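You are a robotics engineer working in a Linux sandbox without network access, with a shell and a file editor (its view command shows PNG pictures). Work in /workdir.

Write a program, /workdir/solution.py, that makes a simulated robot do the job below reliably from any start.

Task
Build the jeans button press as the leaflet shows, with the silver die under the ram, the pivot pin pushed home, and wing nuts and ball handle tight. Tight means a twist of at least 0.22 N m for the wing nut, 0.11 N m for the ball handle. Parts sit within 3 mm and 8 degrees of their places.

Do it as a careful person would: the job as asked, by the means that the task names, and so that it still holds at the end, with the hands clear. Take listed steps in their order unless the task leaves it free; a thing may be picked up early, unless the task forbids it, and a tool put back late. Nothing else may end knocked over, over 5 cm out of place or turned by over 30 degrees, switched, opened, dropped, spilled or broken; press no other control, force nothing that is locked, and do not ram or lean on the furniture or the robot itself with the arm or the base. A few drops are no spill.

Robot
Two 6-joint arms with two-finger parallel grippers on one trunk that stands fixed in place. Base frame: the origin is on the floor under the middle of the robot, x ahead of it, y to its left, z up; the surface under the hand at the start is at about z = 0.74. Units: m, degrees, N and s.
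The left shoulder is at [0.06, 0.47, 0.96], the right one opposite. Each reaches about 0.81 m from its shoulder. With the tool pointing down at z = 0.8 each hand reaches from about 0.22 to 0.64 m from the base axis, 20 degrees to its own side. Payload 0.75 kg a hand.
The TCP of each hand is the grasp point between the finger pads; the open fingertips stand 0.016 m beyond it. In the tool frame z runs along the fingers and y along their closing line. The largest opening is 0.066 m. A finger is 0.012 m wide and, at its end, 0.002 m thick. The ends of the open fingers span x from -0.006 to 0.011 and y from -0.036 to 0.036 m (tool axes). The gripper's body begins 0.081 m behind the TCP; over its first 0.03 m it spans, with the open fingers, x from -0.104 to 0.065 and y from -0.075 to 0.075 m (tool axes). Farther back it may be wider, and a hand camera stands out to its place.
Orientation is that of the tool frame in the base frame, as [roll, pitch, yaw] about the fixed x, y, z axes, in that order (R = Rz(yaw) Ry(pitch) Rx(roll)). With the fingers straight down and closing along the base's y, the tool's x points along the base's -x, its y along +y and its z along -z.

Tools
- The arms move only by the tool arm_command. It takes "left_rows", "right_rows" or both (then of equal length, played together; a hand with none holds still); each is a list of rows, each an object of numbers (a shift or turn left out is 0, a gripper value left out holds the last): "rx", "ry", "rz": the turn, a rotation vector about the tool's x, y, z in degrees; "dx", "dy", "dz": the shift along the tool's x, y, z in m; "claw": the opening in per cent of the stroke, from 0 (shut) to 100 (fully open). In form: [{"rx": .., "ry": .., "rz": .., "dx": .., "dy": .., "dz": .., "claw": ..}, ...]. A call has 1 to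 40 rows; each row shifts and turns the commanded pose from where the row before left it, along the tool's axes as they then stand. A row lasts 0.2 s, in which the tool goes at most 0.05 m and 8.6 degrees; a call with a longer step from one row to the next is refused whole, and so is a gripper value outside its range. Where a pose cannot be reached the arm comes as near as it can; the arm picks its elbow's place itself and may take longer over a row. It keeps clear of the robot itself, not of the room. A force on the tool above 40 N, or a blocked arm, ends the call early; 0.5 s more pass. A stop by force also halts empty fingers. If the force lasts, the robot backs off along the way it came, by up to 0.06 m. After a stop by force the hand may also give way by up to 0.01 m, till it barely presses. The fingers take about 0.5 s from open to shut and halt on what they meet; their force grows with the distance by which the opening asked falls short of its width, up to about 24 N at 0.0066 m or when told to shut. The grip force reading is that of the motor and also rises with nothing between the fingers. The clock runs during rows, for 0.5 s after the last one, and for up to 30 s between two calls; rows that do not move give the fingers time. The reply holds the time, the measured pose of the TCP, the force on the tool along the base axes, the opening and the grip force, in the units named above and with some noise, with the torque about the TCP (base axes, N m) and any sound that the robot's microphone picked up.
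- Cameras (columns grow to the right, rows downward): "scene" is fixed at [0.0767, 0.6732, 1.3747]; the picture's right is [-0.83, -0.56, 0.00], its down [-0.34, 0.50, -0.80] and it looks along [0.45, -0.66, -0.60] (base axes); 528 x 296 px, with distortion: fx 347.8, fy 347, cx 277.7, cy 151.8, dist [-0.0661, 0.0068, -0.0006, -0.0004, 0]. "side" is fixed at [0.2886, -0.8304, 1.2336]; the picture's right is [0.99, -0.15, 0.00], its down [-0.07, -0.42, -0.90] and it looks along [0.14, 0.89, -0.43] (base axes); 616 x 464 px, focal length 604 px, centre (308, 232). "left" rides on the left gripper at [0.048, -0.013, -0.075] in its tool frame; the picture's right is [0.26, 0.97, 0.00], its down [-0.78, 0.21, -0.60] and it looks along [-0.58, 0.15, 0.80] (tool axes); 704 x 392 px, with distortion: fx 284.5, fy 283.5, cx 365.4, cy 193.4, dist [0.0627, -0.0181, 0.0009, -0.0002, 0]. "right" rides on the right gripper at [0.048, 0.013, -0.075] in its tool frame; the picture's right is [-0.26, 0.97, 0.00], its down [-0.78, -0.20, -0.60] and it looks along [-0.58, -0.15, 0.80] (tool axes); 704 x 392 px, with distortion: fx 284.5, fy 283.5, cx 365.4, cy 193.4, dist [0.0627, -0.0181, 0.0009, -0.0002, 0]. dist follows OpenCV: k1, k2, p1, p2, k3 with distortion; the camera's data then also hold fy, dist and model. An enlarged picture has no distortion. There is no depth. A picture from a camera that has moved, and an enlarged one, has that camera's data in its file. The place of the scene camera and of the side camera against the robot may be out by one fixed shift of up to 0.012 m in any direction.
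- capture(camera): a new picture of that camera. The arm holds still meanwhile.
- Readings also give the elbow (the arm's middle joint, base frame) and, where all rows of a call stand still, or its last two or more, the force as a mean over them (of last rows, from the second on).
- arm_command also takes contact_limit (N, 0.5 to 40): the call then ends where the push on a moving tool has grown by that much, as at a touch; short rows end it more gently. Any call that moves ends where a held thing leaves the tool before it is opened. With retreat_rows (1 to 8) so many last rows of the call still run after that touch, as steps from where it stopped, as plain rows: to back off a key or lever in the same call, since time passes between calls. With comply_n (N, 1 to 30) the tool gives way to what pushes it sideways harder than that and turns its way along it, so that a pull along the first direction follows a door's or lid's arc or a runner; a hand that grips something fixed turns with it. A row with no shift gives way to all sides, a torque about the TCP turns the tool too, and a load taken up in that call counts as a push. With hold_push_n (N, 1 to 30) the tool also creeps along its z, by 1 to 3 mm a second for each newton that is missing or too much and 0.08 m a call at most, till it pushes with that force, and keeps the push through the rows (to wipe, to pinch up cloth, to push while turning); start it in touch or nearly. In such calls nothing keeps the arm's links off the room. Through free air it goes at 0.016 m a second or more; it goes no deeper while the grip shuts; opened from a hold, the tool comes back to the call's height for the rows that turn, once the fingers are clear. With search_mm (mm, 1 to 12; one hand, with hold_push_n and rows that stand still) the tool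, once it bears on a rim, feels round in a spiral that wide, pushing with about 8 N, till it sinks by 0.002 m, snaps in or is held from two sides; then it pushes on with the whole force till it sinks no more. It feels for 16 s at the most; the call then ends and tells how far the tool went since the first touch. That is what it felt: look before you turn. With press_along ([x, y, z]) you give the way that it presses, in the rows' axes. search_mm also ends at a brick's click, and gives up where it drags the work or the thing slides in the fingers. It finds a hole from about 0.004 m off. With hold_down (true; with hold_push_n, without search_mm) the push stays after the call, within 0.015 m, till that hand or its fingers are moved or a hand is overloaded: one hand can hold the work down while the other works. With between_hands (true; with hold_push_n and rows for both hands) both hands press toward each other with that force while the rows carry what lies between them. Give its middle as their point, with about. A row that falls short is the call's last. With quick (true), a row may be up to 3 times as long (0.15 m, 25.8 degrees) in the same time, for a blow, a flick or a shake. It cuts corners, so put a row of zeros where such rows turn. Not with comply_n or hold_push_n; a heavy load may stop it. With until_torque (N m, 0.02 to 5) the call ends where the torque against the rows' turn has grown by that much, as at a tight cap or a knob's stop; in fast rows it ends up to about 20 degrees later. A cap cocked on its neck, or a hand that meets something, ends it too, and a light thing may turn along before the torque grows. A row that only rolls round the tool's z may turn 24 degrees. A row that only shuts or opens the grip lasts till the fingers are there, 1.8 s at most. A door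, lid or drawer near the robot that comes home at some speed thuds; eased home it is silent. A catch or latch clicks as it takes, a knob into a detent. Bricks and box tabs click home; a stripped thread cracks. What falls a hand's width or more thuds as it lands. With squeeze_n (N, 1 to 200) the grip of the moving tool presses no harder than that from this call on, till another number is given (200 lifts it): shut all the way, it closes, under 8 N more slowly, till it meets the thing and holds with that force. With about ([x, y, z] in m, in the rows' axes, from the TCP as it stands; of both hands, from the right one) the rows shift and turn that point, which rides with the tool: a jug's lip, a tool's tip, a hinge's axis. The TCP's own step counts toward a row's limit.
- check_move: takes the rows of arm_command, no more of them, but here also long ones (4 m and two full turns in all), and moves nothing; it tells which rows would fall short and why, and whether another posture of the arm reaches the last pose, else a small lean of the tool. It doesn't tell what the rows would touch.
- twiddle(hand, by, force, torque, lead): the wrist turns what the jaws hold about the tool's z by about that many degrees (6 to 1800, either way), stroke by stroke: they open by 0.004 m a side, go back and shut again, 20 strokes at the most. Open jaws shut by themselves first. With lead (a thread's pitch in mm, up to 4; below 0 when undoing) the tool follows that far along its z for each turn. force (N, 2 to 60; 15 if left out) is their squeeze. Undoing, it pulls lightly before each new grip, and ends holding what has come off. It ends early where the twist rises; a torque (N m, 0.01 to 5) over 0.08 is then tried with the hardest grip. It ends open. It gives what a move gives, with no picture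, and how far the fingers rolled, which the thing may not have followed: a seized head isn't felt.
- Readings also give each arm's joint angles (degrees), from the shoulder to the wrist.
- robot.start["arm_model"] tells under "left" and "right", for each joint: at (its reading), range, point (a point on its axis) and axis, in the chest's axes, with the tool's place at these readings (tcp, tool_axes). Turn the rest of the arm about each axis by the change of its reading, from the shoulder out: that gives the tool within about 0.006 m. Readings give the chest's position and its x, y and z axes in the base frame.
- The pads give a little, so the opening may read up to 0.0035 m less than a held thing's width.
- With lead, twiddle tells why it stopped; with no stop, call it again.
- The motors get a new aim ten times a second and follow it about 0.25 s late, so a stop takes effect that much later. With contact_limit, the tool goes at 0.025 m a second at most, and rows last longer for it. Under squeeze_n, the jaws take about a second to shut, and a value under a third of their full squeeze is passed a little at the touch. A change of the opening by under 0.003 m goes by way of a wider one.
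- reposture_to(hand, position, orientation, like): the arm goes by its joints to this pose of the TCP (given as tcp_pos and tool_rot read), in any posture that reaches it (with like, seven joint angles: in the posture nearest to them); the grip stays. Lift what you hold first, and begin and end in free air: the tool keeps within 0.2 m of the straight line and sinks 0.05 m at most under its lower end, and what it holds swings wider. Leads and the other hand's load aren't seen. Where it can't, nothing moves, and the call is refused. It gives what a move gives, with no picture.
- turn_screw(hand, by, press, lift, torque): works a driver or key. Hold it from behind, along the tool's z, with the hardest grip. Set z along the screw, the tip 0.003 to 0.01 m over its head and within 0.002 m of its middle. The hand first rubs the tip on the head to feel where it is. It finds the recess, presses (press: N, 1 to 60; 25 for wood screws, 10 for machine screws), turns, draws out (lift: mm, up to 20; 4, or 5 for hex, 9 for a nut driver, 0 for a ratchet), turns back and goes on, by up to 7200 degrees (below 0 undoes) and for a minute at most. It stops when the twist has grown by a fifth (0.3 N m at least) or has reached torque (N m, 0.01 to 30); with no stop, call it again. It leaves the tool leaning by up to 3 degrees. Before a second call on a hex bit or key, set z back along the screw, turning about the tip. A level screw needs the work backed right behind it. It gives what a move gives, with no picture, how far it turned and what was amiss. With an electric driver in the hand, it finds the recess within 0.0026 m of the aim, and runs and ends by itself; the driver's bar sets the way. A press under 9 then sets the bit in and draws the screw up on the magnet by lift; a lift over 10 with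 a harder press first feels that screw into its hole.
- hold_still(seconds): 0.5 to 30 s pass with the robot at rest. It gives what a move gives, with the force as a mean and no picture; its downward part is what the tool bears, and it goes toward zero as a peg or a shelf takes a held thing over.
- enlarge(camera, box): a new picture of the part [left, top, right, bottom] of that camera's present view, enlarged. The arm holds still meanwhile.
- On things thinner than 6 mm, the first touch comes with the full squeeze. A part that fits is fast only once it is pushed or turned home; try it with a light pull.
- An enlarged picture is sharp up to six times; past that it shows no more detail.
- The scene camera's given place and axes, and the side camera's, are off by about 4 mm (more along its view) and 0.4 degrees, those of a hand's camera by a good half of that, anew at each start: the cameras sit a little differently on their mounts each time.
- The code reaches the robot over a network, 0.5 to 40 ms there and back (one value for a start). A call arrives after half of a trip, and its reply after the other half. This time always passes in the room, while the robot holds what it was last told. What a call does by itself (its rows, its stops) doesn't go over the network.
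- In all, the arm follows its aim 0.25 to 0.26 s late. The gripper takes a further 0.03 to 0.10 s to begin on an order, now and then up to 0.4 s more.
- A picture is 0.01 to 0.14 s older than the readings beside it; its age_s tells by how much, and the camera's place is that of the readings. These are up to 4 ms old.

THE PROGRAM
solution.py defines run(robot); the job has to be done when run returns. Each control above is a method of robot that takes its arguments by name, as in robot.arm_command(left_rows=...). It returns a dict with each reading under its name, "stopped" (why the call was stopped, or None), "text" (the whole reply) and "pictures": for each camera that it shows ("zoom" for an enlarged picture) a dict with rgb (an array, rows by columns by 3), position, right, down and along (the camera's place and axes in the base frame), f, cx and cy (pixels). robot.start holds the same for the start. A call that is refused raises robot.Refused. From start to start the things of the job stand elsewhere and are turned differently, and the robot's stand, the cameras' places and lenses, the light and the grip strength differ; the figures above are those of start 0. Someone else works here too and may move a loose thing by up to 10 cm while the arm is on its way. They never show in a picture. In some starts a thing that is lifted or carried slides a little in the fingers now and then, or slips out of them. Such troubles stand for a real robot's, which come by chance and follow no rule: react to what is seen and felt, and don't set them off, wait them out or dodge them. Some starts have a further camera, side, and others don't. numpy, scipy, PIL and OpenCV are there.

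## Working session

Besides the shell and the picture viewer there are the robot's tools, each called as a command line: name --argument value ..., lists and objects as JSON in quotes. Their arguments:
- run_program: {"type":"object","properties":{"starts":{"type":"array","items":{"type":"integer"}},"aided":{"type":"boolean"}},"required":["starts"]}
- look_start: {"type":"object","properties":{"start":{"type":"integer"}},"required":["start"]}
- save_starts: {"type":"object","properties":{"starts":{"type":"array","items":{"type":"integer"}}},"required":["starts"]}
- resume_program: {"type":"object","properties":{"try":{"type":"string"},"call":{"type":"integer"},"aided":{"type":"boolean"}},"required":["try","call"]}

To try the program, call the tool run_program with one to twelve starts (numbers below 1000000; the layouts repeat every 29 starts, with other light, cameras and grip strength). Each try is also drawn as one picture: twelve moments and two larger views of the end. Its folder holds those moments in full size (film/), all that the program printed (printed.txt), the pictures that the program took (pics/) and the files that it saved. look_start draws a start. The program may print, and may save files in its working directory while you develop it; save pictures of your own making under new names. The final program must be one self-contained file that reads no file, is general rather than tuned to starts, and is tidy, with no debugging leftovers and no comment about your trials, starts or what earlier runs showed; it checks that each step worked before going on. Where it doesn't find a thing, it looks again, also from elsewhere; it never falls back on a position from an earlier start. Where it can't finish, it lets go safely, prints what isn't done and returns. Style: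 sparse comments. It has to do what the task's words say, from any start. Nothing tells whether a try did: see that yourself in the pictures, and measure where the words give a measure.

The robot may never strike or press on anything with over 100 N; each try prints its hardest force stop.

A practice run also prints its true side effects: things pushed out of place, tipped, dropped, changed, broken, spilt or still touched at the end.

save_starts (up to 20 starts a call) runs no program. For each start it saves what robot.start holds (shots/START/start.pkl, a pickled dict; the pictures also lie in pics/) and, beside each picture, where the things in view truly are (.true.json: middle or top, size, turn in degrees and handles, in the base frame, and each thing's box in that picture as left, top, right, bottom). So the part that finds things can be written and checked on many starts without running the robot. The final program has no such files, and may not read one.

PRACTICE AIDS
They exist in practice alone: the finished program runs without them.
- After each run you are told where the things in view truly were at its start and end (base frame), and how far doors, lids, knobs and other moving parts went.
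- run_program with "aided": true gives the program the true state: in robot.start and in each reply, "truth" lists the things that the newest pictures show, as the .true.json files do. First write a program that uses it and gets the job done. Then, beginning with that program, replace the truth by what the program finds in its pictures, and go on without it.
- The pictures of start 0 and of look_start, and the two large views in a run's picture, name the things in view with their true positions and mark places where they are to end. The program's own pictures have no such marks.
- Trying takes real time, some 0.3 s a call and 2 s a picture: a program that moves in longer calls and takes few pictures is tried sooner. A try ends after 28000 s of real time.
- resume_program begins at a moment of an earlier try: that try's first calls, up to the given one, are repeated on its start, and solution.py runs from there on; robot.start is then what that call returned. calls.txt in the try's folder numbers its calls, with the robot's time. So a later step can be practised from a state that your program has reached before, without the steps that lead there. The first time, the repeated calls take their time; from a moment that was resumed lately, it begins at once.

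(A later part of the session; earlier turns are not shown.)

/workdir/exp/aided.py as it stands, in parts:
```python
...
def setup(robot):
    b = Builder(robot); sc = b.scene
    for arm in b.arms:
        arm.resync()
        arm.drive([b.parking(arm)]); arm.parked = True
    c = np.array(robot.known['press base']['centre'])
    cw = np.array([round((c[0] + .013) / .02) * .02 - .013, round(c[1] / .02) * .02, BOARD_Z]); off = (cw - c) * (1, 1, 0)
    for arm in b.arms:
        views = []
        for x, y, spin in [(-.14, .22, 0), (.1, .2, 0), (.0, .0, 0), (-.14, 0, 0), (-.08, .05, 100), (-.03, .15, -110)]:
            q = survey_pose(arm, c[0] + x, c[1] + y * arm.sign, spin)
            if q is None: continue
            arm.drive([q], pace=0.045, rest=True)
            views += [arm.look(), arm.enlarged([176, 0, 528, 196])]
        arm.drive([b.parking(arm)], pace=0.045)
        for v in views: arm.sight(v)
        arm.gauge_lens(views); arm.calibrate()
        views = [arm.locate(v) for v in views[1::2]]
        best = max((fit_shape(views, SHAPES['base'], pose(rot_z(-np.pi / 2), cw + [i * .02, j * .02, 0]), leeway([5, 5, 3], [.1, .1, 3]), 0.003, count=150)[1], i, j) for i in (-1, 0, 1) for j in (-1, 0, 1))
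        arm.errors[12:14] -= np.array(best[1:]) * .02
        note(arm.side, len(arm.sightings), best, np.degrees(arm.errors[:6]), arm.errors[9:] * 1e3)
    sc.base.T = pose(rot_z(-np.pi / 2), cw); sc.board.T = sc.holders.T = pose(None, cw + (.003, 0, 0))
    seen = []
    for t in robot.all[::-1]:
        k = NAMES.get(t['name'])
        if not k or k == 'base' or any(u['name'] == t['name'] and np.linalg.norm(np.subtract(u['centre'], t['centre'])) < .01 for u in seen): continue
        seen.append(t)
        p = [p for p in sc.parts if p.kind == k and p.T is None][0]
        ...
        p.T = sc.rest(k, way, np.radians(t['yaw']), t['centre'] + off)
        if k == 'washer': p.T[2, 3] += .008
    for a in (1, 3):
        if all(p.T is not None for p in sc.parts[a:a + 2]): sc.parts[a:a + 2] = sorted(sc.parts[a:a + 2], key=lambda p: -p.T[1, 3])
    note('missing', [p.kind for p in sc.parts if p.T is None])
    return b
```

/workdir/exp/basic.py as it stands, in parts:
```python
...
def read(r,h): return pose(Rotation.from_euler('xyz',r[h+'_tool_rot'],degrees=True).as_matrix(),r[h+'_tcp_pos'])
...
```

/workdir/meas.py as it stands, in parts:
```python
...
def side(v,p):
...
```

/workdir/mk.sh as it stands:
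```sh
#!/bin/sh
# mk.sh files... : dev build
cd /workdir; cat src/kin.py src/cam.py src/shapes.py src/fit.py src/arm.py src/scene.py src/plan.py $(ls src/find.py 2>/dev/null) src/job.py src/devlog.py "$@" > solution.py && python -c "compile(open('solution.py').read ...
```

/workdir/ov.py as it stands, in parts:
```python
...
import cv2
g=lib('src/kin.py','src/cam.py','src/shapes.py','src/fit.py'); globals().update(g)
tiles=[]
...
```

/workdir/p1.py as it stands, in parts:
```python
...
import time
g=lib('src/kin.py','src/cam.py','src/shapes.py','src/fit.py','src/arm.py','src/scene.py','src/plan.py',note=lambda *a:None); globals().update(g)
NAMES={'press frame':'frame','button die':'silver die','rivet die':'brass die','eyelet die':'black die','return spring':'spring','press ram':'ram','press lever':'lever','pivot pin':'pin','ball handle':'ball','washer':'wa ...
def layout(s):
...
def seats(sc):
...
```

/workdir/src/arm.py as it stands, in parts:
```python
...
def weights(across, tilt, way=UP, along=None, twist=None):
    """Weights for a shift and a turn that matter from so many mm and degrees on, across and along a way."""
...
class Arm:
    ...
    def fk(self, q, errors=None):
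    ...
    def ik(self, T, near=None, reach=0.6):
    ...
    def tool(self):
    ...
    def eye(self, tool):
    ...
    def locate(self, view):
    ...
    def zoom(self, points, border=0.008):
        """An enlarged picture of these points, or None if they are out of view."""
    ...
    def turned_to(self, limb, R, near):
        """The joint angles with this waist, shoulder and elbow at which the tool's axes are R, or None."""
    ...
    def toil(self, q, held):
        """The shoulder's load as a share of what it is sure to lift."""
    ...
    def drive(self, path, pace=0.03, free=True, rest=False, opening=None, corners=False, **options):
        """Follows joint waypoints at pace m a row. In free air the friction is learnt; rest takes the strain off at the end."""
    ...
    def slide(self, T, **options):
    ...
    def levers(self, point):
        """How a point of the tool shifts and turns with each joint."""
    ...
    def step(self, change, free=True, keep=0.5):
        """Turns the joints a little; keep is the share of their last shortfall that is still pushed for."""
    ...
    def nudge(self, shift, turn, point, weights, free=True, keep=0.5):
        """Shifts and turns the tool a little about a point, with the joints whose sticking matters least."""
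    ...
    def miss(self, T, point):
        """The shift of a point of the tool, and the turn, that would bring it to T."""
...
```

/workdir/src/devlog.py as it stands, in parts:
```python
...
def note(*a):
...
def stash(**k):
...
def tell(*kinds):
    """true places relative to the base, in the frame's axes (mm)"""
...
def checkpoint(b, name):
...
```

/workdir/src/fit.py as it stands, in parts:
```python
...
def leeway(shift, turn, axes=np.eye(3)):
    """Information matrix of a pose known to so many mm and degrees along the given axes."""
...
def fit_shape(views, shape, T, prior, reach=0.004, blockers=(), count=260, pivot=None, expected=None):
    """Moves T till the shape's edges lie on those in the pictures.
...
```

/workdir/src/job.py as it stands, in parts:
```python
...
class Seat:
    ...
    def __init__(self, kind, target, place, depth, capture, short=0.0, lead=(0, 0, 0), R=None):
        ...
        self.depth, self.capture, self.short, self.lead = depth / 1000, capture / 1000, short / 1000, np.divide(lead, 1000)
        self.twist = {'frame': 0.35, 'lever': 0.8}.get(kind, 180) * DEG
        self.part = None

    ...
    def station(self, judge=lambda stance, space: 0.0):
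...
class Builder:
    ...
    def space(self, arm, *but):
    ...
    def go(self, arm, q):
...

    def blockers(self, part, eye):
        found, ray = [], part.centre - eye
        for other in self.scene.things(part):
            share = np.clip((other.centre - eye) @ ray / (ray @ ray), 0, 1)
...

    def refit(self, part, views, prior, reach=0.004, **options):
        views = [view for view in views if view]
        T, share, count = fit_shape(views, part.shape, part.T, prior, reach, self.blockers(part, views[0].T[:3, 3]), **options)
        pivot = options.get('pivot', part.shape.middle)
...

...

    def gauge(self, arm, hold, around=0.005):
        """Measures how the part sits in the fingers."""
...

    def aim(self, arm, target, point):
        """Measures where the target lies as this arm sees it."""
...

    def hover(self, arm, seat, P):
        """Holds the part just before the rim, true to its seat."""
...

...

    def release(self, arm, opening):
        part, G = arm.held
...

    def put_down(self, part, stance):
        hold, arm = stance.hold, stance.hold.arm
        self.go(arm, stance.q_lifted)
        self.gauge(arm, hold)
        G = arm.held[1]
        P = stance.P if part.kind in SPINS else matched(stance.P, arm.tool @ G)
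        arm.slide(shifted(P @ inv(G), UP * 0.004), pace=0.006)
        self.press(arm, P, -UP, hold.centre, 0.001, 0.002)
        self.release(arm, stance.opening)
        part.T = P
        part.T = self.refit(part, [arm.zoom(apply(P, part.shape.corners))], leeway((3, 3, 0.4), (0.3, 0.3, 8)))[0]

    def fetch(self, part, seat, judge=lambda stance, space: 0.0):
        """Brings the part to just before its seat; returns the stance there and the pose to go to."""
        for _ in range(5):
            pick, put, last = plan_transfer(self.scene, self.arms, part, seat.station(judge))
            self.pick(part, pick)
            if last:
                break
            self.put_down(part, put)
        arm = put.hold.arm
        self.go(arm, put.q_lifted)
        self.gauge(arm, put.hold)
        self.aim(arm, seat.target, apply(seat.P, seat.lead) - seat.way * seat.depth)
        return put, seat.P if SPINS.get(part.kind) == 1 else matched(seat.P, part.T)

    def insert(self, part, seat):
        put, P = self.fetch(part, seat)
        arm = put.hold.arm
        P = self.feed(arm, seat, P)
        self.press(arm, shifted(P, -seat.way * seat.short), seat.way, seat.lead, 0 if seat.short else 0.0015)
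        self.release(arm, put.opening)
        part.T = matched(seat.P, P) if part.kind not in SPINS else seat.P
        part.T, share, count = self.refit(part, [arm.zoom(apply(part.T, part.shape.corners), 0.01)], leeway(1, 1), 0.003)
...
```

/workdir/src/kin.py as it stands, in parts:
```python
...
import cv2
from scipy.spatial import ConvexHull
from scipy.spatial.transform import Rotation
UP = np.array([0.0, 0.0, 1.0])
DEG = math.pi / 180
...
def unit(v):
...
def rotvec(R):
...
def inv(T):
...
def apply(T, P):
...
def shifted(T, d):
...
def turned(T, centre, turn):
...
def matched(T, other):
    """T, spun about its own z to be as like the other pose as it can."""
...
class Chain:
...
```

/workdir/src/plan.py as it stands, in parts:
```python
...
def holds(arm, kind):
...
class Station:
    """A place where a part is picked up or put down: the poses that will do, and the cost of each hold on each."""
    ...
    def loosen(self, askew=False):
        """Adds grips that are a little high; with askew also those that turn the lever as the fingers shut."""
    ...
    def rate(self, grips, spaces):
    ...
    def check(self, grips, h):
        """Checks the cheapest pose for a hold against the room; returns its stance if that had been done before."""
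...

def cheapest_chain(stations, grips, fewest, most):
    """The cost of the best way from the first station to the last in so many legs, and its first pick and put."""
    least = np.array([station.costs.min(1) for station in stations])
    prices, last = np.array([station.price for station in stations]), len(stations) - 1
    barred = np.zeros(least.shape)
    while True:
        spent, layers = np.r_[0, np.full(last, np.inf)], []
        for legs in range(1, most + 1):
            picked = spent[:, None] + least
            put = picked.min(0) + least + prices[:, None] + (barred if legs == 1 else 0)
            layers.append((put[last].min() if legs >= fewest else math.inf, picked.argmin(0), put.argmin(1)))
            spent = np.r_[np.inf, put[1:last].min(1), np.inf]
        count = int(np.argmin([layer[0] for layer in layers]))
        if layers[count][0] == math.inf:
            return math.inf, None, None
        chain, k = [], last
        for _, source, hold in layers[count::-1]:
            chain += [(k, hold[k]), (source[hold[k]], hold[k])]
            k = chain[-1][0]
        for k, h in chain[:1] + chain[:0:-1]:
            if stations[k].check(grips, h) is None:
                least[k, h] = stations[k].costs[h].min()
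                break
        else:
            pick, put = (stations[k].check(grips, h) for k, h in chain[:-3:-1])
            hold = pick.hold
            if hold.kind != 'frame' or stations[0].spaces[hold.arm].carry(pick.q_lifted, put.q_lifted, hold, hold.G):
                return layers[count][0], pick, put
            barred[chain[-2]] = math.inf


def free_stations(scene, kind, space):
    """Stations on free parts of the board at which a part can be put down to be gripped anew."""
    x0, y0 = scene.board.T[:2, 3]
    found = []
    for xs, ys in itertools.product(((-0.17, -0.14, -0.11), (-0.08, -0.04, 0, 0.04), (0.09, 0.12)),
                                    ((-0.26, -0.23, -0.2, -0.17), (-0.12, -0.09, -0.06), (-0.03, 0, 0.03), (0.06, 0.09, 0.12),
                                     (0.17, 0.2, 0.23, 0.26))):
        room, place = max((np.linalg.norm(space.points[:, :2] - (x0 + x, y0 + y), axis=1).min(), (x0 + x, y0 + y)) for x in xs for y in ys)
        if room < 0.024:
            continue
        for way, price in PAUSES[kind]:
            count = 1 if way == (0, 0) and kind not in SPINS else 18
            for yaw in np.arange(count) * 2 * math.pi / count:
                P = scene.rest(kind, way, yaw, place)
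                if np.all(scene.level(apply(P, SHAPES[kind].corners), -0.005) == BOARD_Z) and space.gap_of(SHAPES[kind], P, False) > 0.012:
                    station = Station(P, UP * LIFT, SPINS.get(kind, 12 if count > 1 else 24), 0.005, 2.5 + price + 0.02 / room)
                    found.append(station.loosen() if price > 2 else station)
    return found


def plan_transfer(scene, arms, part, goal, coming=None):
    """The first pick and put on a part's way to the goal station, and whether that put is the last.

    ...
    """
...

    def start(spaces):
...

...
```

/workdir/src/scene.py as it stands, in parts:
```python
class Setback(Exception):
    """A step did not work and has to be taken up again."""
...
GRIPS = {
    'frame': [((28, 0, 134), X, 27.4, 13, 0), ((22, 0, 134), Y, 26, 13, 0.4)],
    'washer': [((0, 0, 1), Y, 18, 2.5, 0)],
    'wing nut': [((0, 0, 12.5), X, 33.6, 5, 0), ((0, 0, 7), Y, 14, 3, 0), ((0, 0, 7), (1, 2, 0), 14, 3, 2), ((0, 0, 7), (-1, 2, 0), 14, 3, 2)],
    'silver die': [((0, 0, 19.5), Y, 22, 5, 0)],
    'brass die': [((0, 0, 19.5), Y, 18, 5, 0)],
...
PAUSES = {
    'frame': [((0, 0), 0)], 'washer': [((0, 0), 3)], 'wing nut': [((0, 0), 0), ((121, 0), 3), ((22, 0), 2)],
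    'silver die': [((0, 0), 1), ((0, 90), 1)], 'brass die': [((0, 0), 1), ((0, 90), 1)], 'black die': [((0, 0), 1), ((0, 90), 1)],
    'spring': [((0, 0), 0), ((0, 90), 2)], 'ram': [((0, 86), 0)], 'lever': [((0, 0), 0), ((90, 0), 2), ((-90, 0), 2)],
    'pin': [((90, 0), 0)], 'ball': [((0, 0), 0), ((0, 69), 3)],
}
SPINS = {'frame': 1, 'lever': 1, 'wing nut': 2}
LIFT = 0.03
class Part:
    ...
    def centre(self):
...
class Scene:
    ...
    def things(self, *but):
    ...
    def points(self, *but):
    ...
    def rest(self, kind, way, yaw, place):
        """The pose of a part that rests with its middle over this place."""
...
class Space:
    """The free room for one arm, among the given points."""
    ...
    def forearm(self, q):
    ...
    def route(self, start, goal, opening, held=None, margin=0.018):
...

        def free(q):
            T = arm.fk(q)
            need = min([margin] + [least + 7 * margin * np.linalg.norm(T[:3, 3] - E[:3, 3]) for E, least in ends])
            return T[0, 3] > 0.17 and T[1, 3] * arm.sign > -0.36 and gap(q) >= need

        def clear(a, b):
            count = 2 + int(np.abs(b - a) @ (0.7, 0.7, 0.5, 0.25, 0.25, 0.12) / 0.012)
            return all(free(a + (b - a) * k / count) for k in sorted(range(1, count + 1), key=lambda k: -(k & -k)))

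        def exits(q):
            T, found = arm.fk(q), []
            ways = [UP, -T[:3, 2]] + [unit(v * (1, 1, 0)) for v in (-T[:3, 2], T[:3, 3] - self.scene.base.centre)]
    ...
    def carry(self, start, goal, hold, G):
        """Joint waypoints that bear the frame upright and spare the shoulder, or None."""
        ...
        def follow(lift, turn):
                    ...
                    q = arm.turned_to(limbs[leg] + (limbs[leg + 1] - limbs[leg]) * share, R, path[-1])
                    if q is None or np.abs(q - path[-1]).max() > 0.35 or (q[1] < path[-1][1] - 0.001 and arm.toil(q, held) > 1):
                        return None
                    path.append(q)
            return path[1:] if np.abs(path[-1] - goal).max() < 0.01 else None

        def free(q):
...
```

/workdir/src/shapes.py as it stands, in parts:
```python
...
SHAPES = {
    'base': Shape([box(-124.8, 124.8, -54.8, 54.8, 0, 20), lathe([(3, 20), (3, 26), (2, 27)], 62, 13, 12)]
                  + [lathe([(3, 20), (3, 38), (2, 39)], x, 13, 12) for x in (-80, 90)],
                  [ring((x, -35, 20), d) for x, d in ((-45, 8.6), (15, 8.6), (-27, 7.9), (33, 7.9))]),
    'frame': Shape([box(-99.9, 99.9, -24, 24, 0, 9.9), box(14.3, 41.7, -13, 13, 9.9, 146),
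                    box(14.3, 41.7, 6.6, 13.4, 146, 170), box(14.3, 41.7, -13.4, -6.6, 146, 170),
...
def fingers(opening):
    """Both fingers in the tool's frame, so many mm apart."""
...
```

```bash
cd /workdir && python - <<'EOF'
s=open('src/scene.py').read()
s=s.replace('''                    if q is None or np.abs(q - path[-1]).max() > 0.35 or (q[1] < path[-1][1] - 0.001 and arm.toil(q, held) > 1):
                        return None
''','''                    if q is None or np.abs(q - path[-1]).max() > 0.35:
                        return None
                    if q[1] < min(start[1] - 0.005, path[-1][1] - 1e-6) and arm.toil(q, held) > 0.97:
                        return None
''')
open('src/scene.py','w').write(s)
s=open('src/plan.py').read()
a=s.index("def cheapest_chain"); b=s.index("def free_stations")
s=s[:a]+'''def cheapest_chain(stations, grips, fewest, most):
    """The cost of the best way from the first station to the last in so many legs, and its first pick and put."""
    least = np.array([station.costs.min(1) for station in stations])
    prices, last = np.array([station.price for station in stations]), len(stations) - 1
    no_first_put, no_pick = np.zeros(least.shape), np.zeros(least.shape)

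    @functools.lru_cache(None)
    def joined(source, goal, h):
        hold, ends = grips[h], [stations[k].check(grips, h).q_lifted for k in (source, goal)]
        return hold.kind != 'frame' or stations[source].spaces[hold.arm].carry(*ends, hold, hold.G) is not None

    while True:
        spent, layers = np.r_[0, np.full(last, np.inf)], []
        for legs in range(1, most + 1):
            picked = spent[:, None] + least + no_pick
            put = picked.min(0) + least + prices[:, None] + (no_first_put if legs == 1 else 0)
            layers.append((put[last].min() if legs >= fewest else math.inf, picked.argmin(0), put.argmin(1)))
            spent = np.r_[np.inf, put[1:last].min(1), np.inf]
        count = int(np.argmin([layer[0] for layer in layers]))
        if layers[count][0] == math.inf:
            return math.inf, None, None
        chain, k = [], last
        for _, source, hold in layers[count::-1]:
            chain.insert(0, (source[hold[k]], k, hold[k]))
            k = chain[0][0]
        ends = [(last, chain[-1][2])] + [(k, h) for *both, h in chain for k in both]
        unchecked = next(((k, h) for k, h in ends if stations[k].check(grips, h) is None), None)
        if unchecked:
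            least[unchecked] = stations[unchecked[0]].costs[unchecked[1]].min()
            continue
        source, goal, h = next((leg for leg in chain[::-1] if not joined(*leg)), (None,) * 3)
        if source is None:
            return (layers[count][0], *(stations[k].check(grips, chain[0][2]) for k in chain[0][:2]))
        (no_pick[source] if source else no_first_put[goal])[h] = math.inf


'''+s[b:]
open('src/plan.py','w').write(s)
EOF
timeout 550 python f2.py 3 6 8 10 12 15 19
```

```text
3  r1:70- toil 1.09/1.34 dq1 17 top 138 n45; 1.8
6  r0:-30- toil 1.20/1.02 dq1 2 top 29 n27; r0:70- toil 0.87/1.26 dq1 19 top 167 n58; 3.6
8  r0:30- toil 1.10/1.25 dq1 1 top 71 n36; 0.4
10 NONE 6.5
12  r0:-20- toil 0.85/1.10 dq1 19 top 70 n74; r1:70- toil 1.00/1.34 dq1 26 top 138 n53; 3.8
15  r0:-30- toil 0.97/1.09 dq1 10 top 69 n77; r1:70- toil 1.00/1.34 dq1 26 top 138 n53; 3.9
19  r0:-30- toil 1.07/1.07 dq1 11 top 29 n65; r0:40+ toil 1.07/1.23 dq1 0 top 138 n38; 1.5
```

```bash
cd /workdir && cat > f3.py <<'EOF'
from p1 import *
s=int(sys.argv[1])
sc,arms=layout(s); p=sc.frame; S=seats(sc)[0]
pts=sc.points(p); sp={a:Space(sc,a,pts) for a in arms}
grips=[h for a in arms for h in holds(a,'frame')]
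for name,A in (('pick',Station(p.T,UP*LIFT,1,.005).rate(grips,sp)),('seat',goal(p,S).rate(grips,sp))):
    out=[]
    for k,h in enumerate(grips):
        if A.costs[k,0]<np.inf:
            A.check(grips,k)
            if A.costs[k,0]<np.inf:
                a=A.check(grips,k); out.append('%s%d:%d%s c%.1f q1=%.0f t%.2f'%(h.arm.side[0],GRIPS['frame'].index(h.grip),round(h.pitch/DEG),'+-'[h.flip<0],A.costs[k,0],np.degrees(a.q_lifted[1]),h.arm.toil(a.q,('frame',h.G))))
    print(name,' | '.join(out))
st=free_stations(sc,'frame',sp[arms[0]]); import collections
print(collections.Counter(tuple(np.round(apply(x.P,SHAPES['frame'].middle)[:2],2)) for x in st))
print([(p.kind[:5],np.round(p.centre[:2],2).tolist()) for p in sc.things()])
EOF
python f3.py 10
```

```text
pick r0:-80+ c3.6 q1=65 t1.24 | r0:-80- c3.8 q1=65 t1.24 | r0:-70+ c3.2 q1=62 t1.25 | r0:-70- c3.2 q1=62 t1.24 | r0:-60+ c3.3 q1=61 t1.26 | r0:-60- c3.2 q1=61 t1.25 | r0:-50+ c6.5 q1=63 t1.27 | r0:-50- c6.3 q1=62 t1.27 | r1:-100+ c2.9 q1=63 t1.20 | r1:-90+ c2.5 q1=58 t1.20 | r1:-90- c2.5 q1=59 t1.20 | r1:-80+ c2.3 q1=54 t1.21 | r1:-80- c2.3 q1=54 t1.21 | r1:-70+ c2.2 q1=51 t1.22 | r1:-70- c2.2 q1=51 t1.21 | r1:-60+ c2.1 q1=49 t1.23 | r1:-60- c2.1 q1=50 t1.23 | r1:-50+ c2.2 q1=50 t1.25 | r1:-50- c2.1 q1=50 t1.24 | r1:-40+ c2.9 q1=53 t1.27 | r1:-40- c2.7 q1=52 t1.26
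seat l0:30+ c2.8 q1=53 t1.23 | l0:30- c6.0 q1=54 t1.24 | l0:40+ c1.9 q1=49 t1.21 | l0:40- c2.5 q1=49 t1.22 | l0:50+ c1.5 q1=47 t1.20 | l0:50- c2.2 q1=47 t1.20 | l0:60+ c1.6 q1=48 t1.18 | l0:60- c2.3 q1=47 t1.18 | l0:70+ c1.8 q1=49 t1.17 | l0:70- c2.2 q1=49 t1.17 | l0:80+ c2.0 q1=53 t1.16 | l0:80- c2.2 q1=52 t1.16 | l0:100- c2.5 q1=61 t1.16 | l1:-100+ c2.7 q1=58 t1.15 | l1:-90+ c2.6 q1=53 t1.15 | l1:-90- c2.6 q1=54 t1.15 | l1:-80+ c2.6 q1=49 t1.15 | l1:-80- c2.4 q1=49 t1.15 | l1:-70+ c2.6 q1=46 t1.16 | l1:-70- c2.1 q1=46 t1.16 | l1:-60+ c2.6 q1=44 t1.18 | l1:-60- c2.0 q1=44 t1.17 | l1:-50+ c2.4 q1=44 t1.19 | l1:-50- c1.8 q1=44 t1.19 | l1:-40+ c2.5 q1=46 t1.21 | l1:-40- c1.9 q1=45 t1.21 | l1:-30+ c3.2 q1=50 t1.23 | l1:-30- c2.6 q1=49 t1.22 | r0:30+ c2.6 q1=51 t1.25 | r0:30- c3.3 q1=52 t1.25 | r0:40+ c1.8 q1=47 t1.23 | r0:40- c2.4 q1=48 t1.24 | r0:50+ c1.6 q1=46 t1.22 | r0:50- c2.2 q1=46 t1.22 | r0:60+ c1.7 q1=46 t1.20 | r0:60- c2.3 q1=46 t1.20 | r0:70+ c1.8 q1=48 t1.19 | r0:70- c2.3 q1=48 t1.19 | r0:80+ c2.1 q1=52 t1.18 | r0:80- c2.3 q1=51 t1.18 | r0:100- c2.5 q1=60 t1.18 | r1:30+ c2.9 q1=50 t1.25 | r1:30- c3.5 q1=52 t1.25 | r1:40+ c2.1 q1=46 t1.23 | r1:40- c2.7 q1=47 t1.23 | r1:50+ c1.9 q1=45 t1.21 | r1:50- c2.5 q1=45 t1.21 | r1:60+ c2.0 q1=45 t1.19 | r1:60- c2.7 q1=45 t1.20 | r1:70+ c2.2 q1=47 t1.18 | r1:70- c2.7 q1=46 t1.18 | r1:80+ c2.5 q1=50 t1.17 | r1:80- c2.7 q1=49 t1.17 | r1:90+ c2.7 q1=54 t1.17 | r1:90- c2.7 q1=53 t1.17 | r1:100- c2.8 q1=58 t1.17
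Counter({(np.float64(0.52), np.float64(-0.23)): 6, (np.float64(0.6), np.float64(-0.03)): 4, (np.float64(0.6), np.float64(0.03)): 4})
[('holde', [0.46, 0.19]), ('base', [0.48, 0.03]), ('frame', [0.61, -0.12]), ('washe', [0.32, 0.12]), ('washe', [0.32, 0.08]), ('wing ', [0.29, 0.22]), ('wing ', [0.47, -0.15]), ('silve', [0.28, 0.29]), ('brass', [0.59, 0.16]), ('black', [0.47, 0.18]), ('sprin', [0.41, 0.34]), ('ram', [0.62, 0.32]), ('lever', [0.38, 0.03]), ('pin', [0.38, -0.16]), ('ball', [0.57, -0.37])]
```

```bash
cd /workdir && python - <<'EOF'
s=open('src/plan.py').read()
a=s.index("def free_stations"); b=s.index("def plan_transfer")
s=s[:a]+'''def free_stations(scene, kind, space):
    """Stations on free parts of the board at which a part can be put down to be gripped anew."""
    shape, found = SHAPES[kind], []
    taken = cKDTree(space.points[:, :2])
    for way, price in PAUSES[kind]:
        count = 1 if way == (0, 0) and kind not in SPINS else 18
        for yaw in np.arange(count) * 2 * math.pi / count:
            P = scene.rest(kind, way, yaw, scene.board.T[:3, 3])
            foot = apply(P, shape.skin)[:, :2]
            foot = foot[np.unique(np.round(foot / 0.008), axis=0, return_index=True)[1]]
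            for xs, ys in itertools.product(*CELLS):
                places = np.array(list(itertools.product(xs, ys))) / 100
                room = np.minimum(taken.query(foot + places[:, None], distance_upper_bound=0.05)[0].min(1), 0.05)
                room[np.any(np.abs(foot + places[:, None] - scene.board.T[:2, 3]) > (0.205, 0.335), (1, 2))] = 0
                if room.max() > 0.014:
                    station = Station(shifted(P, (*places[room.argmax()], 0)), UP * LIFT, SPINS.get(kind, 12 if count > 1 else 24),
                                      0.005, 2.5 + price + 0.012 / room.max())
                    found.append(station.loosen() if price > 2 else station)
    return found


'''+s[b:]
open('src/plan.py','w').write(s)
s=open('src/scene.py').read()
s=s.replace("SPINS = {","""# Patches of the board (cm from its middle), in each of which the freest spot is a place to put things down.
CELLS = (((-17, -14, -11), (-8, -4, 0, 4), (7, 9, 11), (13, 15)),
         ((-29, -26, -23), (-20, -17, -14), (-11, -8, -5), (-2, 0, 2), (5, 8, 11), (14, 17, 20), (23, 26, 29)))
SPINS = {""")
open('src/scene.py','w').write(s)
s=open('src/kin.py').read()
s=s.replace("import ConvexHull","import ConvexHull, cKDTree")
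open('src/kin.py','w').write(s)
EOF
timeout 550 python f2.py 6 10 12 15 19
```

```text
6  r0:-40+ toil 1.19/0.99 dq1 6 top 29 n27; r0:50+ toil 0.87/1.28 dq1 26 top 70 n74; 2.9
10  r1:-60- toil 1.23/1.17 dq1 0 top 28 n8; r0:-50- toil 1.17/0.92 dq1 1 top 28 n22; r0:50+ toil 0.78/1.22 dq1 26 top 69 n74; 16.0
12  r0:-10- toil 0.87/1.02 dq1 10 top 49 n70; r1:70- toil 0.90/1.34 dq1 31 top 138 n60; 4.4
15  r1:-60- toil 0.96/1.36 dq1 22 top 71 n41; l0:20+ toil 0.91/1.11 dq1 7 top 70 n49; 3.6
19  r0:-40+ toil 1.05/0.91 dq1 1 top 26 n30; r0:40+ toil 0.93/1.23 dq1 12 top 138 n38; 1.9
```

```bash
cd /workdir && python - <<'EOF'
s=open('src/scene.py').read()
s=s.replace('''        def free(q):
            T = arm.fk(q)
            need = min([0.015] + [least + 0.2 * np.linalg.norm(T[:3, 3] - E[:3, 3]) for E, least in ends])
            return min(self.gap(T, hold.width, (SHAPES['frame'], G)), self.forearm(q)) >= need

        for lift, turn in itertools.product((0, 4, 8, 12, 17, 23), (yaw, yaw - math.copysign(2 * math.pi, yaw))):
            path = follow(lift, turn)
            if path and all(map(free, path)):
                return path
        return None
''','''        def free(q, margin):
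            T = arm.fk(q)
            need = min([margin] + [least + 12 * margin * np.linalg.norm(T[:3, 3] - E[:3, 3]) for E, least in ends])
            return min(self.gap(T, hold.width, (SHAPES['frame'], G)), self.forearm(q)) >= need

        paths = [follow(lift, turn) for lift in (0, 4, 8, 12, 17, 23) for turn in (yaw, yaw - math.copysign(2 * math.pi, yaw))]
        return next((path for margin in (0.024, 0.012) for path in paths[2:] + paths[:2] if path and all(free(q, margin) for q in path)), None)
''')
open('src/scene.py','w').write(s)

s=open('src/job.py').read()
a=s.index("    def gauge(self, arm"); b=s.index("    def aim(self, arm")
s=s[:a]+'''    def gauge(self, arm):
        """Measures how the part sits in the fingers."""
        (part, G), centre = arm.held, arm.hold.centre
        view = arm.zoom(apply(arm.tool @ G, part.shape.corners), 0.008)
        axes, blockers = view.tool[:3, :3], self.blockers(part, view.T[:3, 3], view.tool @ G)
        prior = leeway((1.5, 0.3, 1.5), (1.5, 4, 1.5), axes)

        def tried(pivot, x, z):
            start = shifted(turned(view.tool @ G, apply(view.tool @ G, centre), axes[:, 1] * pivot * DEG), axes @ (x, 0, z) / 1000)
            T, share, _ = fit_shape([view], part.shape, start, prior, 0.003, blockers, pivot=centre)
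            return share - 0.003 * abs(pivot) - 0.01 * math.hypot(x, z), share, T

        fits = [tried(pivot, 0, 0) for pivot in (0, -8, 8)]
        if max(fit[1] for fit in fits) < 0.6:
            fits += [tried(*start) for start in itertools.product(range(-36, 37, 9), (-5, 0, 5), (-5, 0, 5, 10))]
        _, share, part.T = max(fits, key=lambda fit: fit[0])
        T0 = view.tool @ G
        note('  gauge', part.kind, (apply(part.T, centre) - apply(T0, centre)) @ axes * 1e3, np.degrees(rotvec(part.T[:3, :3] @ T0[:3, :3].T)) @ axes, share, len(fits))
        stash(kind=part.kind, T0=T0, T=part.T, views=[(view.T, view.n)])
        if share < 0.35:
            raise Setback('the %s cannot be made out in the fingers' % part.kind)
        arm.held = part, inv(view.tool) @ part.T

'''+s[b:]
s=s.replace('''    def blockers(self, part, eye):
        found, ray = [], part.centre - eye
''','''    def blockers(self, part, eye, T):
        found, ray = [], apply(T, part.shape.middle) - eye
''').replace("self.blockers(part, views[0].T[:3, 3]), **options)","self.blockers(part, views[0].T[:3, 3], part.T), **options)")
a=s.index("    def hover(self, arm"); b=s.index("    def release(self, arm")
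s=s[:a]+'''    def hover(self, arm, T, way):
        """Brings the tool to a little before T, so that it comes on from there."""
        gap = (T[:3, 3] - arm.tool[:3, 3]) @ way
        if gap < 0.011:
            if arm.heavy:
                arm.drive([arm.turned_to(arm.q[:3] - (0, 0, (0.014 - gap) / Chain.FORE), arm.tool[:3, :3], arm.q)], free=False)
            else:
                arm.slide(shifted(arm.tool, way * (gap - 0.016)), pace=0.006)
        if arm.heavy:
            q = arm.ik(shifted(T, -way * 0.009), arm.q)
            arm.drive([arm.turned_to((q[0], max(q[1] - 0.004, arm.q[1]), q[2]), T[:3, :3], q)], pace=0.004, free=False)
        else:
            arm.slide(shifted(T, -way * 0.009), pace=0.004)

    def probe(self, arm, seat, P):
        """Feeds the held part toward P, its pose at the rim; returns whether it went in, and where it met the rim."""
        way, G = seat.way, arm.held[1]
        T, point = P @ inv(G), apply(G, seat.lead)
        self.hover(arm, T, way)
        stalls, met, trace = 0, None, []
        for _ in range(28):
            shift, turn = arm.miss(T, point)
            swing = arm.levers(point)[:3, 1]
            line = unit(swing) if unit(swing) @ way > 0.8 else way
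            gap = shift @ way
            aside = shift - line * gap / (line @ way)
            trace.append('%.1f/%.1f' % (np.linalg.norm(aside) * 1e3, gap * 1e3))
            if gap > -0.001 or met is None:
                met = way * gap - shift
            if gap < -seat.sure or stalls > 2:
                break
            askew = abs(turn @ way) > seat.twist or np.linalg.norm(turn - way * (turn @ way)) > seat.slant
            care = weights(0.3, 0.5 * seat.slant / DEG, line, 2.5, 0.6 * seat.twist / DEG)
            if gap > 0.0015 and (askew or np.linalg.norm(aside) > 0.0006 + 0.1 * max(gap - 0.004, 0)) and len(trace) < 18:
                arm.nudge(aside + line * min(gap - 0.004, 0), turn, point, care)
                trace[-1] += 'T'
                continue
            if line is way:
                arm.nudge(aside * (gap > 0) + way * 0.0018, turn * (gap > 0), point, care, gap > 0.003)
            else:
                arm.step(np.eye(6)[1] * 0.0018 / np.linalg.norm(swing), gap > 0.003)
            stalls = stalls + 1 if gap < 0.0025 and gap - arm.miss(T, point)[0] @ way < 0.0004 else 0
        note('  probe', ' '.join(trace), 'met', met * 1e3, 'turn', np.degrees(turn))
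        return gap < -seat.sure, met

    def feed(self, arm, seat):
        """Feeds the held part in past the rim, trying nearby places till it goes in; returns its pose when home."""
        way = seat.way
        side = np.linalg.svd([way])[2][1:]
        spots = np.stack(np.meshgrid(*[np.arange(-12, 13) * 0.0003] * 2), -1).reshape(-1, 2)
        chance = (1 + np.sum(spots ** 2, 1) / 0.001 ** 2) ** -2.5

        def caught(at):
            return np.exp(-(np.linalg.norm(spots - at, axis=-1) / seat.capture) ** 4)

        for attempt in range(8):
            self.gauge(arm)
            self.aim(arm, seat.target, apply(seat.P, seat.lead) - way * seat.depth)
            P = seat.P if SPINS.get(seat.kind) == 1 else matched(seat.P, arm.tool @ arm.held[1])
            offset = spots[np.argmax(caught(spots[:, None]) @ chance)] @ side
            inside, met = self.probe(arm, seat, shifted(P, offset - way * seat.depth))
            if inside:
                return shifted(P, (offset + met) / 2)
            chance *= 1 - 0.8 * caught(side @ (offset + met))
            self.hover(arm, shifted(P, -way * (seat.depth + 0.004)) @ inv(arm.held[1]), way)
        raise Setback('the %s does not go in' % seat.kind)

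    def press(self, arm, P, way, lead=(0, 0, 0), beyond=0.0015):
        """Moves the held part on toward P till it is there or stuck; returns how far it is short."""
        T, point, stalls, trace = P @ inv(arm.held[1]), apply(arm.held[1], lead), 0, []
        for _ in range(45):
            shift, turn = arm.miss(T, point)
            gap = shift @ way
            trace.append('%.1f/%.1f' % (np.linalg.norm(shift - way * gap) * 1e3, gap * 1e3))
            if gap < 0.0005 - beyond or stalls > 2 - (gap < 0.0015):
                break
            arm.nudge(0.5 * (shift - way * gap) + way * np.clip(0.6 * gap, 0.0018, 0.005), 0.5 * turn, point, weights(0.5, 1, way, 0.7, 2), False)
            stalls = stalls + 1 if gap - arm.miss(T, point)[0] @ way < 0.0004 else 0
        note('  press', ' '.join(trace), 'turn', np.degrees(turn))
        return gap

'''+s[b:]
a=s.index("    def put_down(self")
s=s[:a]+'''    def put_down(self, part, stance):
        hold, arm = stance.hold, stance.hold.arm
        self.go(arm, stance.q_lifted)
        self.gauge(arm)
        G = arm.held[1]
        P = stance.P if part.kind in SPINS else matched(stance.P, arm.tool @ G)
        self.hover(arm, P @ inv(G), -UP)
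        self.press(arm, P, -UP, hold.centre, 0.001)
        self.release(arm, stance.opening)
        part.T = P
        part.T = self.refit(part, [arm.zoom(apply(P, part.shape.corners))], leeway((3, 3, 0.4), (0.3, 0.3, 8)))[0]

    def fetch(self, part, seat, judge=lambda stance, space: 0.0):
        """Brings the part to just before its seat; returns the stance there."""
        for _ in range(5):
            pick, put, last = plan_transfer(self.scene, self.arms, part, seat.station(judge))
            self.pick(part, pick)
            if last:
                break
            self.put_down(part, put)
        self.go(put.hold.arm, put.q_lifted)
        return put

    def insert(self, part, seat):
        put = self.fetch(part, seat)
        arm = put.hold.arm
        P = self.feed(arm, seat)
        self.press(arm, shifted(P, -seat.way * seat.short), seat.way, seat.lead, 0 if seat.short else 0.0015)
        self.release(arm, put.opening)
        part.T = matched(seat.P, P) if part.kind not in SPINS else seat.P
        part.T, share, count = self.refit(part, [arm.zoom(apply(part.T, part.shape.corners), 0.01)], leeway(1, 1), 0.003)
        tell(part.kind)
'''
s=s.replace('''        self.twist = {'frame': 0.35, 'lever': 0.8}.get(kind, 180) * DEG
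''','''        self.twist = {'frame': 0.4, 'lever': 1.0}.get(kind, 6) * DEG
        self.slant = {'frame': 1.0, 'ram': 1.2, 'lever': 1.5, 'pin': 1.5}.get(kind, 2.5) * DEG
        self.sure = 0.0025
''')
open('src/job.py','w').write(s)
s=open('exp/aided.py').read()
s=s.replace("""        if k == 'washer': p.T[2, 3] += .008
""","""        if k == 'washer': p.T[2, 3] += .008
        if k == 'frame' and t['tilt']: p.T = fit_shape(seen_views, p.shape, shifted(p.T, (0, 0, t['centre'][2] - p.centre[2])), leeway((2, 2, 2), (4, 4, 2)), .008, count=400)[0]
""").replace("    for arm in b.arms:\n        views = []","    seen_views = []\n    for arm in b.arms:\n        views = []").replace("        note(arm.side, len(arm.sightings)","        seen_views += [arm.locate(v) for v in views]\n        note(arm.side, len(arm.sightings)")
open('exp/aided.py','w').write(s)
EOF
cat > exp/e13.py <<'EOF'


def main(robot):
    b = setup(robot); sc = b.scene
    checkpoint(b, 'survey')
    y = round(robot.known['press base']['centre'][1], 2)
    order = [0, 1, 2] if y in (-0.02, 0.08) else [0, 5, 6, 7, 8, 9, 10]
    for k in order:
        note('=====', sc.parts[k].kind)
        b.insert(sc.parts[k], b.seats[k])
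        checkpoint(b, str(k))
EOF
./mk.sh exp/aided.py exp/e13.py
```

```text
(no output)
```

run_program --starts '[0,2,13,7]' --aided true

```text
start 0: the program ran to its end; ended at 324 s after 312 calls; force stops 0; side effects: press washer1 is still touched; picture: runs/021_start0/film.png
truly, at the start (base frame, m): press frame middle [0.456, -0.292, 0.831], turned 91.0 degrees; washer middle [0.322, 0.075, 0.755], turned -90.0 degrees; washer middle [0.322, 0.025, 0.755], turned -90.0 degrees; button die middle [0.568, 0.231, 0.759], turned 135.0 degrees; rivet die middle [0.408, 0.153, 0.759], turned 6.0 degrees; eyelet die middle [0.286, -0.073, 0.759], turned -98.0 degrees; return spring middle [0.535, 0.317, 0.759], turned 120.0 degrees; press ram middle [0.35, 0.357, 0.783], turned 77.0 degrees; press lever middle [0.614, -0.109, 0.756], turned -105.0 degrees; pivot pin middle [0.378, -0.21, 0.754], turned -90.0 degrees; wing nut middle [0.329, 0.139, 0.755], turned 107.0 degrees; wing nut middle [0.581, 0.037, 0.755], turned 42.0 degrees; ball handle middle [0.613, -0.348, 0.763], turned 122.0 degrees; press base middle [0.479, -0.02, 0.765], turned -90.0 degrees; grey project board middle [0.482, -0.02, 0.758], turned -90.0 degrees
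truly, at the end (base frame, m): press frame middle [0.492, -0.024, 0.851], turned -91.0 degrees; washer middle [0.492, 0.06, 0.777], turned 90.0 degrees; washer middle [0.493, -0.111, 0.8], turned -120.0 degrees; button die middle [0.568, 0.231, 0.759], turned 135.0 degrees; rivet die middle [0.408, 0.153, 0.759], turned 6.0 degrees; eyelet die middle [0.286, -0.073, 0.759], turned -98.0 degrees; return spring middle [0.535, 0.317, 0.759], turned 121.0 degrees; press ram middle [0.35, 0.357, 0.783], turned 77.0 degrees; press lever middle [0.614, -0.109, 0.756], turned -105.0 degrees; pivot pin middle [0.378, -0.21, 0.754], turned -90.0 degrees; wing nut middle [0.329, 0.139, 0.755], turned 107.0 degrees; wing nut middle [0.581, 0.037, 0.755], turned 42.0 degrees; ball handle middle [0.613, -0.348, 0.763], turned 122.0 degrees; press base middle [0.479, -0.02, 0.765], turned -90.0 degrees; grey project board middle [0.482, -0.02, 0.758], turned -90.0 degrees; button press leaflet middle [0.815, 0.003, 0.873], turned -91.0 degrees
Traceback (most recent call last):
  File "solution.py", line 1614, in run
    try: main(ROBOT)
         ~~~~^^^^^^^
  File "solution.py", line 1676, in main
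    b.insert(sc.parts[k], b.seats[k])
    ~~~~~~~~^^^^^^^^^^^^^^^^^^^^^^^^^
  File "solution.py", line 1523, in insert
    P = self.feed(arm, seat)
  File "solution.py", line 1473, in feed
    raise Setback('the %s does not go in' % seat.kind)
<run_path>.Setback: the washer does not go in

start 2: the program ran to its end; ended at 174 s after 137 calls; force stops 0; side effects: press frame is still touched; picture: runs/021_start2/film.png
truly, at the start (base frame, m): press frame middle [0.593, -0.29, 0.831], turned 164.0 degrees; washer middle [0.322, 0.125, 0.755], turned -90.0 degrees; washer middle [0.322, 0.075, 0.755], turned -90.0 degrees; button die middle [0.504, 0.226, 0.759], turned 164.0 degrees; rivet die middle [0.329, 0.285, 0.759], turned -59.0 degrees; eyelet die middle [0.278, 0.059, 0.759], turned 173.0 degrees; return spring middle [0.565, 0.152, 0.759], turned -71.0 degrees; press ram middle [0.57, -0.096, 0.789], turned 41.0 degrees; press lever middle [0.384, 0.028, 0.756], turned -90.0 degrees; pivot pin middle [0.378, -0.16, 0.754], turned -90.0 degrees; wing nut middle [0.351, 0.209, 0.755], turned 70.0 degrees; wing nut middle [0.306, -0.248, 0.755], turned 68.0 degrees; ball handle middle [0.317, -0.303, 0.763], turned -42.0 degrees; press base middle [0.479, 0.03, 0.765], turned -90.0 degrees; grey project board middle [0.482, 0.03, 0.758], turned -90.0 degrees
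truly, at the end (base frame, m): press frame middle [0.496, 0.026, 0.872], turned -90.0 degrees; washer middle [0.322, 0.125, 0.755], turned -90.0 degrees; washer middle [0.322, 0.075, 0.755], turned -90.0 degrees; button die middle [0.504, 0.226, 0.759], turned 164.0 degrees; rivet die middle [0.329, 0.285, 0.759], turned -59.0 degrees; eyelet die middle [0.278, 0.059, 0.759], turned 173.0 degrees; return spring middle [0.565, 0.152, 0.759], turned -71.0 degrees; press ram middle [0.57, -0.096, 0.789], turned 41.0 degrees; press lever middle [0.384, 0.028, 0.756], turned -90.0 degrees; pivot pin middle [0.378, -0.16, 0.754], turned -90.0 degrees; wing nut middle [0.351, 0.209, 0.755], turned 70.0 degrees; wing nut middle [0.306, -0.248, 0.755], turned 68.0 degrees; ball handle middle [0.317, -0.303, 0.763], turned -42.0 degrees; press base middle [0.479, 0.03, 0.765], turned -90.0 degrees; grey project board middle [0.482, 0.03, 0.758], turned -90.0 degrees; button press leaflet middle [0.813, 0.014, 0.873], turned -92.0 degrees
Traceback (most recent call last):
  File "solution.py", line 1614, in run
    try: main(ROBOT)
         ~~~~^^^^^^^
  File "solution.py", line 1676, in main
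    b.insert(sc.parts[k], b.seats[k])
    ~~~~~~~~^^^^^^^^^^^^^^^^^^^^^^^^^
  File "solution.py", line 1523, in insert
    P = self.feed(arm, seat)
  File "solution.py", line 1473, in feed
    raise Setback('the %s does not go in' % seat.kind)
<run_path>.Setback: the frame does not go in

start 13: the program ran to its end; ended at 241 s after 186 calls; force stops 0; side effects: press frame is still touched; press button die is still touched; picture: runs/021_start13/film.png
truly, at the start (base frame, m): press frame middle [0.591, -0.372, 0.831], turned -92.0 degrees; washer middle [0.322, -0.025, 0.755], turned -90.0 degrees; washer middle [0.322, -0.075, 0.755], turned -90.0 degrees; button die middle [0.396, 0.01, 0.759], turned 26.0 degrees; rivet die middle [0.383, 0.089, 0.759], turned 146.0 degrees; eyelet die middle [0.531, 0.245, 0.753], turned 112.0 degrees; return spring middle [0.581, 0.168, 0.759], turned -15.0 degrees; press ram middle [0.409, 0.267, 0.749], turned -1.0 degrees; press lever middle [0.384, -0.122, 0.756], turned -90.0 degrees; pivot pin middle [0.378, -0.31, 0.754], turned -90.0 degrees; wing nut middle [0.536, 0.116, 0.755], turned 176.0 degrees; wing nut middle [0.3, -0.296, 0.755], turned -42.0 degrees; ball handle middle [0.31, -0.205, 0.763], turned 41.0 degrees; press base middle [0.479, -0.12, 0.765], turned -90.0 degrees; grey project board middle [0.482, -0.12, 0.758], turned -90.0 degrees
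truly, at the end (base frame, m): press frame middle [0.492, -0.124, 0.851], turned -91.0 degrees; washer middle [0.322, -0.025, 0.755], turned -90.0 degrees; washer middle [0.322, -0.075, 0.755], turned -90.0 degrees; button die middle [0.483, -0.094, 0.803], turned -17.0 degrees; rivet die middle [0.383, 0.089, 0.759], turned 146.0 degrees; eyelet die middle [0.531, 0.245, 0.753], turned 112.0 degrees; return spring middle [0.581, 0.168, 0.759], turned -15.0 degrees; press ram middle [0.409, 0.267, 0.749], turned -1.0 degrees; press lever middle [0.384, -0.122, 0.756], turned -90.0 degrees; pivot pin middle [0.378, -0.31, 0.754], turned -90.0 degrees; wing nut middle [0.536, 0.116, 0.755], turned 176.0 degrees; wing nut middle [0.3, -0.296, 0.755], turned -42.0 degrees; ball handle middle [0.31, -0.205, 0.763], turned 41.0 degrees; press base middle [0.479, -0.12, 0.765], turned -90.0 degrees; grey project board middle [0.482, -0.12, 0.758], turned -90.0 degrees; button press leaflet middle [0.823, -0.074, 0.873], turned -89.0 degrees
Traceback (most recent call last):
  File "solution.py", line 1614, in run
    try: main(ROBOT)
         ~~~~^^^^^^^
  File "solution.py", line 1676, in main
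    b.insert(sc.parts[k], b.seats[k])
    ~~~~~~~~^^^^^^^^^^^^^^^^^^^^^^^^^
  File "solution.py", line 1523, in insert
    P = self.feed(arm, seat)
  File "solution.py", line 1464, in feed
    self.gauge(arm)
    ~~~~~~~~~~^^^^^
  File "solution.py", line 1399, in gauge
    raise Setback('the %s cannot be made out in the fingers' % part.kind)
<run_path>.Setback: the silver die cannot be made out in the fingers

start 7: the program ran to its end; ended at 174 s after 136 calls; force stops 0; side effects: press frame is still touched; picture: runs/021_start7/film.png
truly, at the start (base frame, m): press frame middle [0.475, -0.242, 0.831], turned 151.0 degrees; washer middle [0.272, 0.175, 0.755], turned -90.0 degrees; button die middle [0.46, 0.243, 0.759], turned -143.0 degrees; rivet die middle [0.289, 0.383, 0.759], turned 171.0 degrees; eyelet die middle [0.559, 0.313, 0.759], turned 77.0 degrees; return spring middle [0.605, 0.268, 0.759], turned -88.0 degrees; press ram middle [0.577, 0.11, 0.789], turned 12.0 degrees; press lever middle [0.458, -0.071, 0.756], turned -178.0 degrees; pivot pin middle [0.328, -0.11, 0.754], turned -90.0 degrees; wing nut middle [0.362, 0.244, 0.755], turned -54.0 degrees; wing nut middle [0.568, -0.008, 0.755], turned 127.0 degrees; ball handle middle [0.314, -0.31, 0.757], turned 38.0 degrees; press base middle [0.429, 0.08, 0.765], turned -90.0 degrees; grey project board middle [0.432, 0.08, 0.758], turned -90.0 degrees; button press leaflet middle [0.773, 0.079, 0.873], turned -94.0 degrees
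truly, at the end (base frame, m): press frame middle [0.443, 0.076, 0.872], turned -89.0 degrees; washer middle [0.272, 0.175, 0.755], turned -90.0 degrees; washer middle [0.272, 0.125, 0.755], turned -90.0 degrees; button die middle [0.46, 0.243, 0.759], turned -143.0 degrees; rivet die middle [0.289, 0.383, 0.759], turned 171.0 degrees; eyelet die middle [0.559, 0.313, 0.759], turned 77.0 degrees; return spring middle [0.605, 0.268, 0.759], turned -88.0 degrees; press ram middle [0.577, 0.11, 0.789], turned 12.0 degrees; press lever middle [0.458, -0.071, 0.756], turned -178.0 degrees; pivot pin middle [0.328, -0.11, 0.754], turned -90.0 degrees; wing nut middle [0.362, 0.244, 0.755], turned -54.0 degrees; wing nut middle [0.568, -0.008, 0.755], turned 127.0 degrees; ball handle middle [0.314, -0.31, 0.757], turned 38.0 degrees; press base middle [0.429, 0.08, 0.765], turned -90.0 degrees; grey project board middle [0.432, 0.08, 0.758], turned -90.0 degrees; button press leaflet middle [0.773, 0.079, 0.873], turned -94.0 degrees
Traceback (most recent call last):
  File "solution.py", line 1614, in run
    try: main(ROBOT)
         ~~~~^^^^^^^
  File "solution.py", line 1676, in main
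    b.insert(sc.parts[k], b.seats[k])
    ~~~~~~~~^^^^^^^^^^^^^^^^^^^^^^^^^
  File "solution.py", line 1523, in insert
    P = self.feed(arm, seat)
  File "solution.py", line 1473, in feed
    raise Setback('the %s does not go in' % seat.kind)
<run_path>.Setback: the frame does not go in
```

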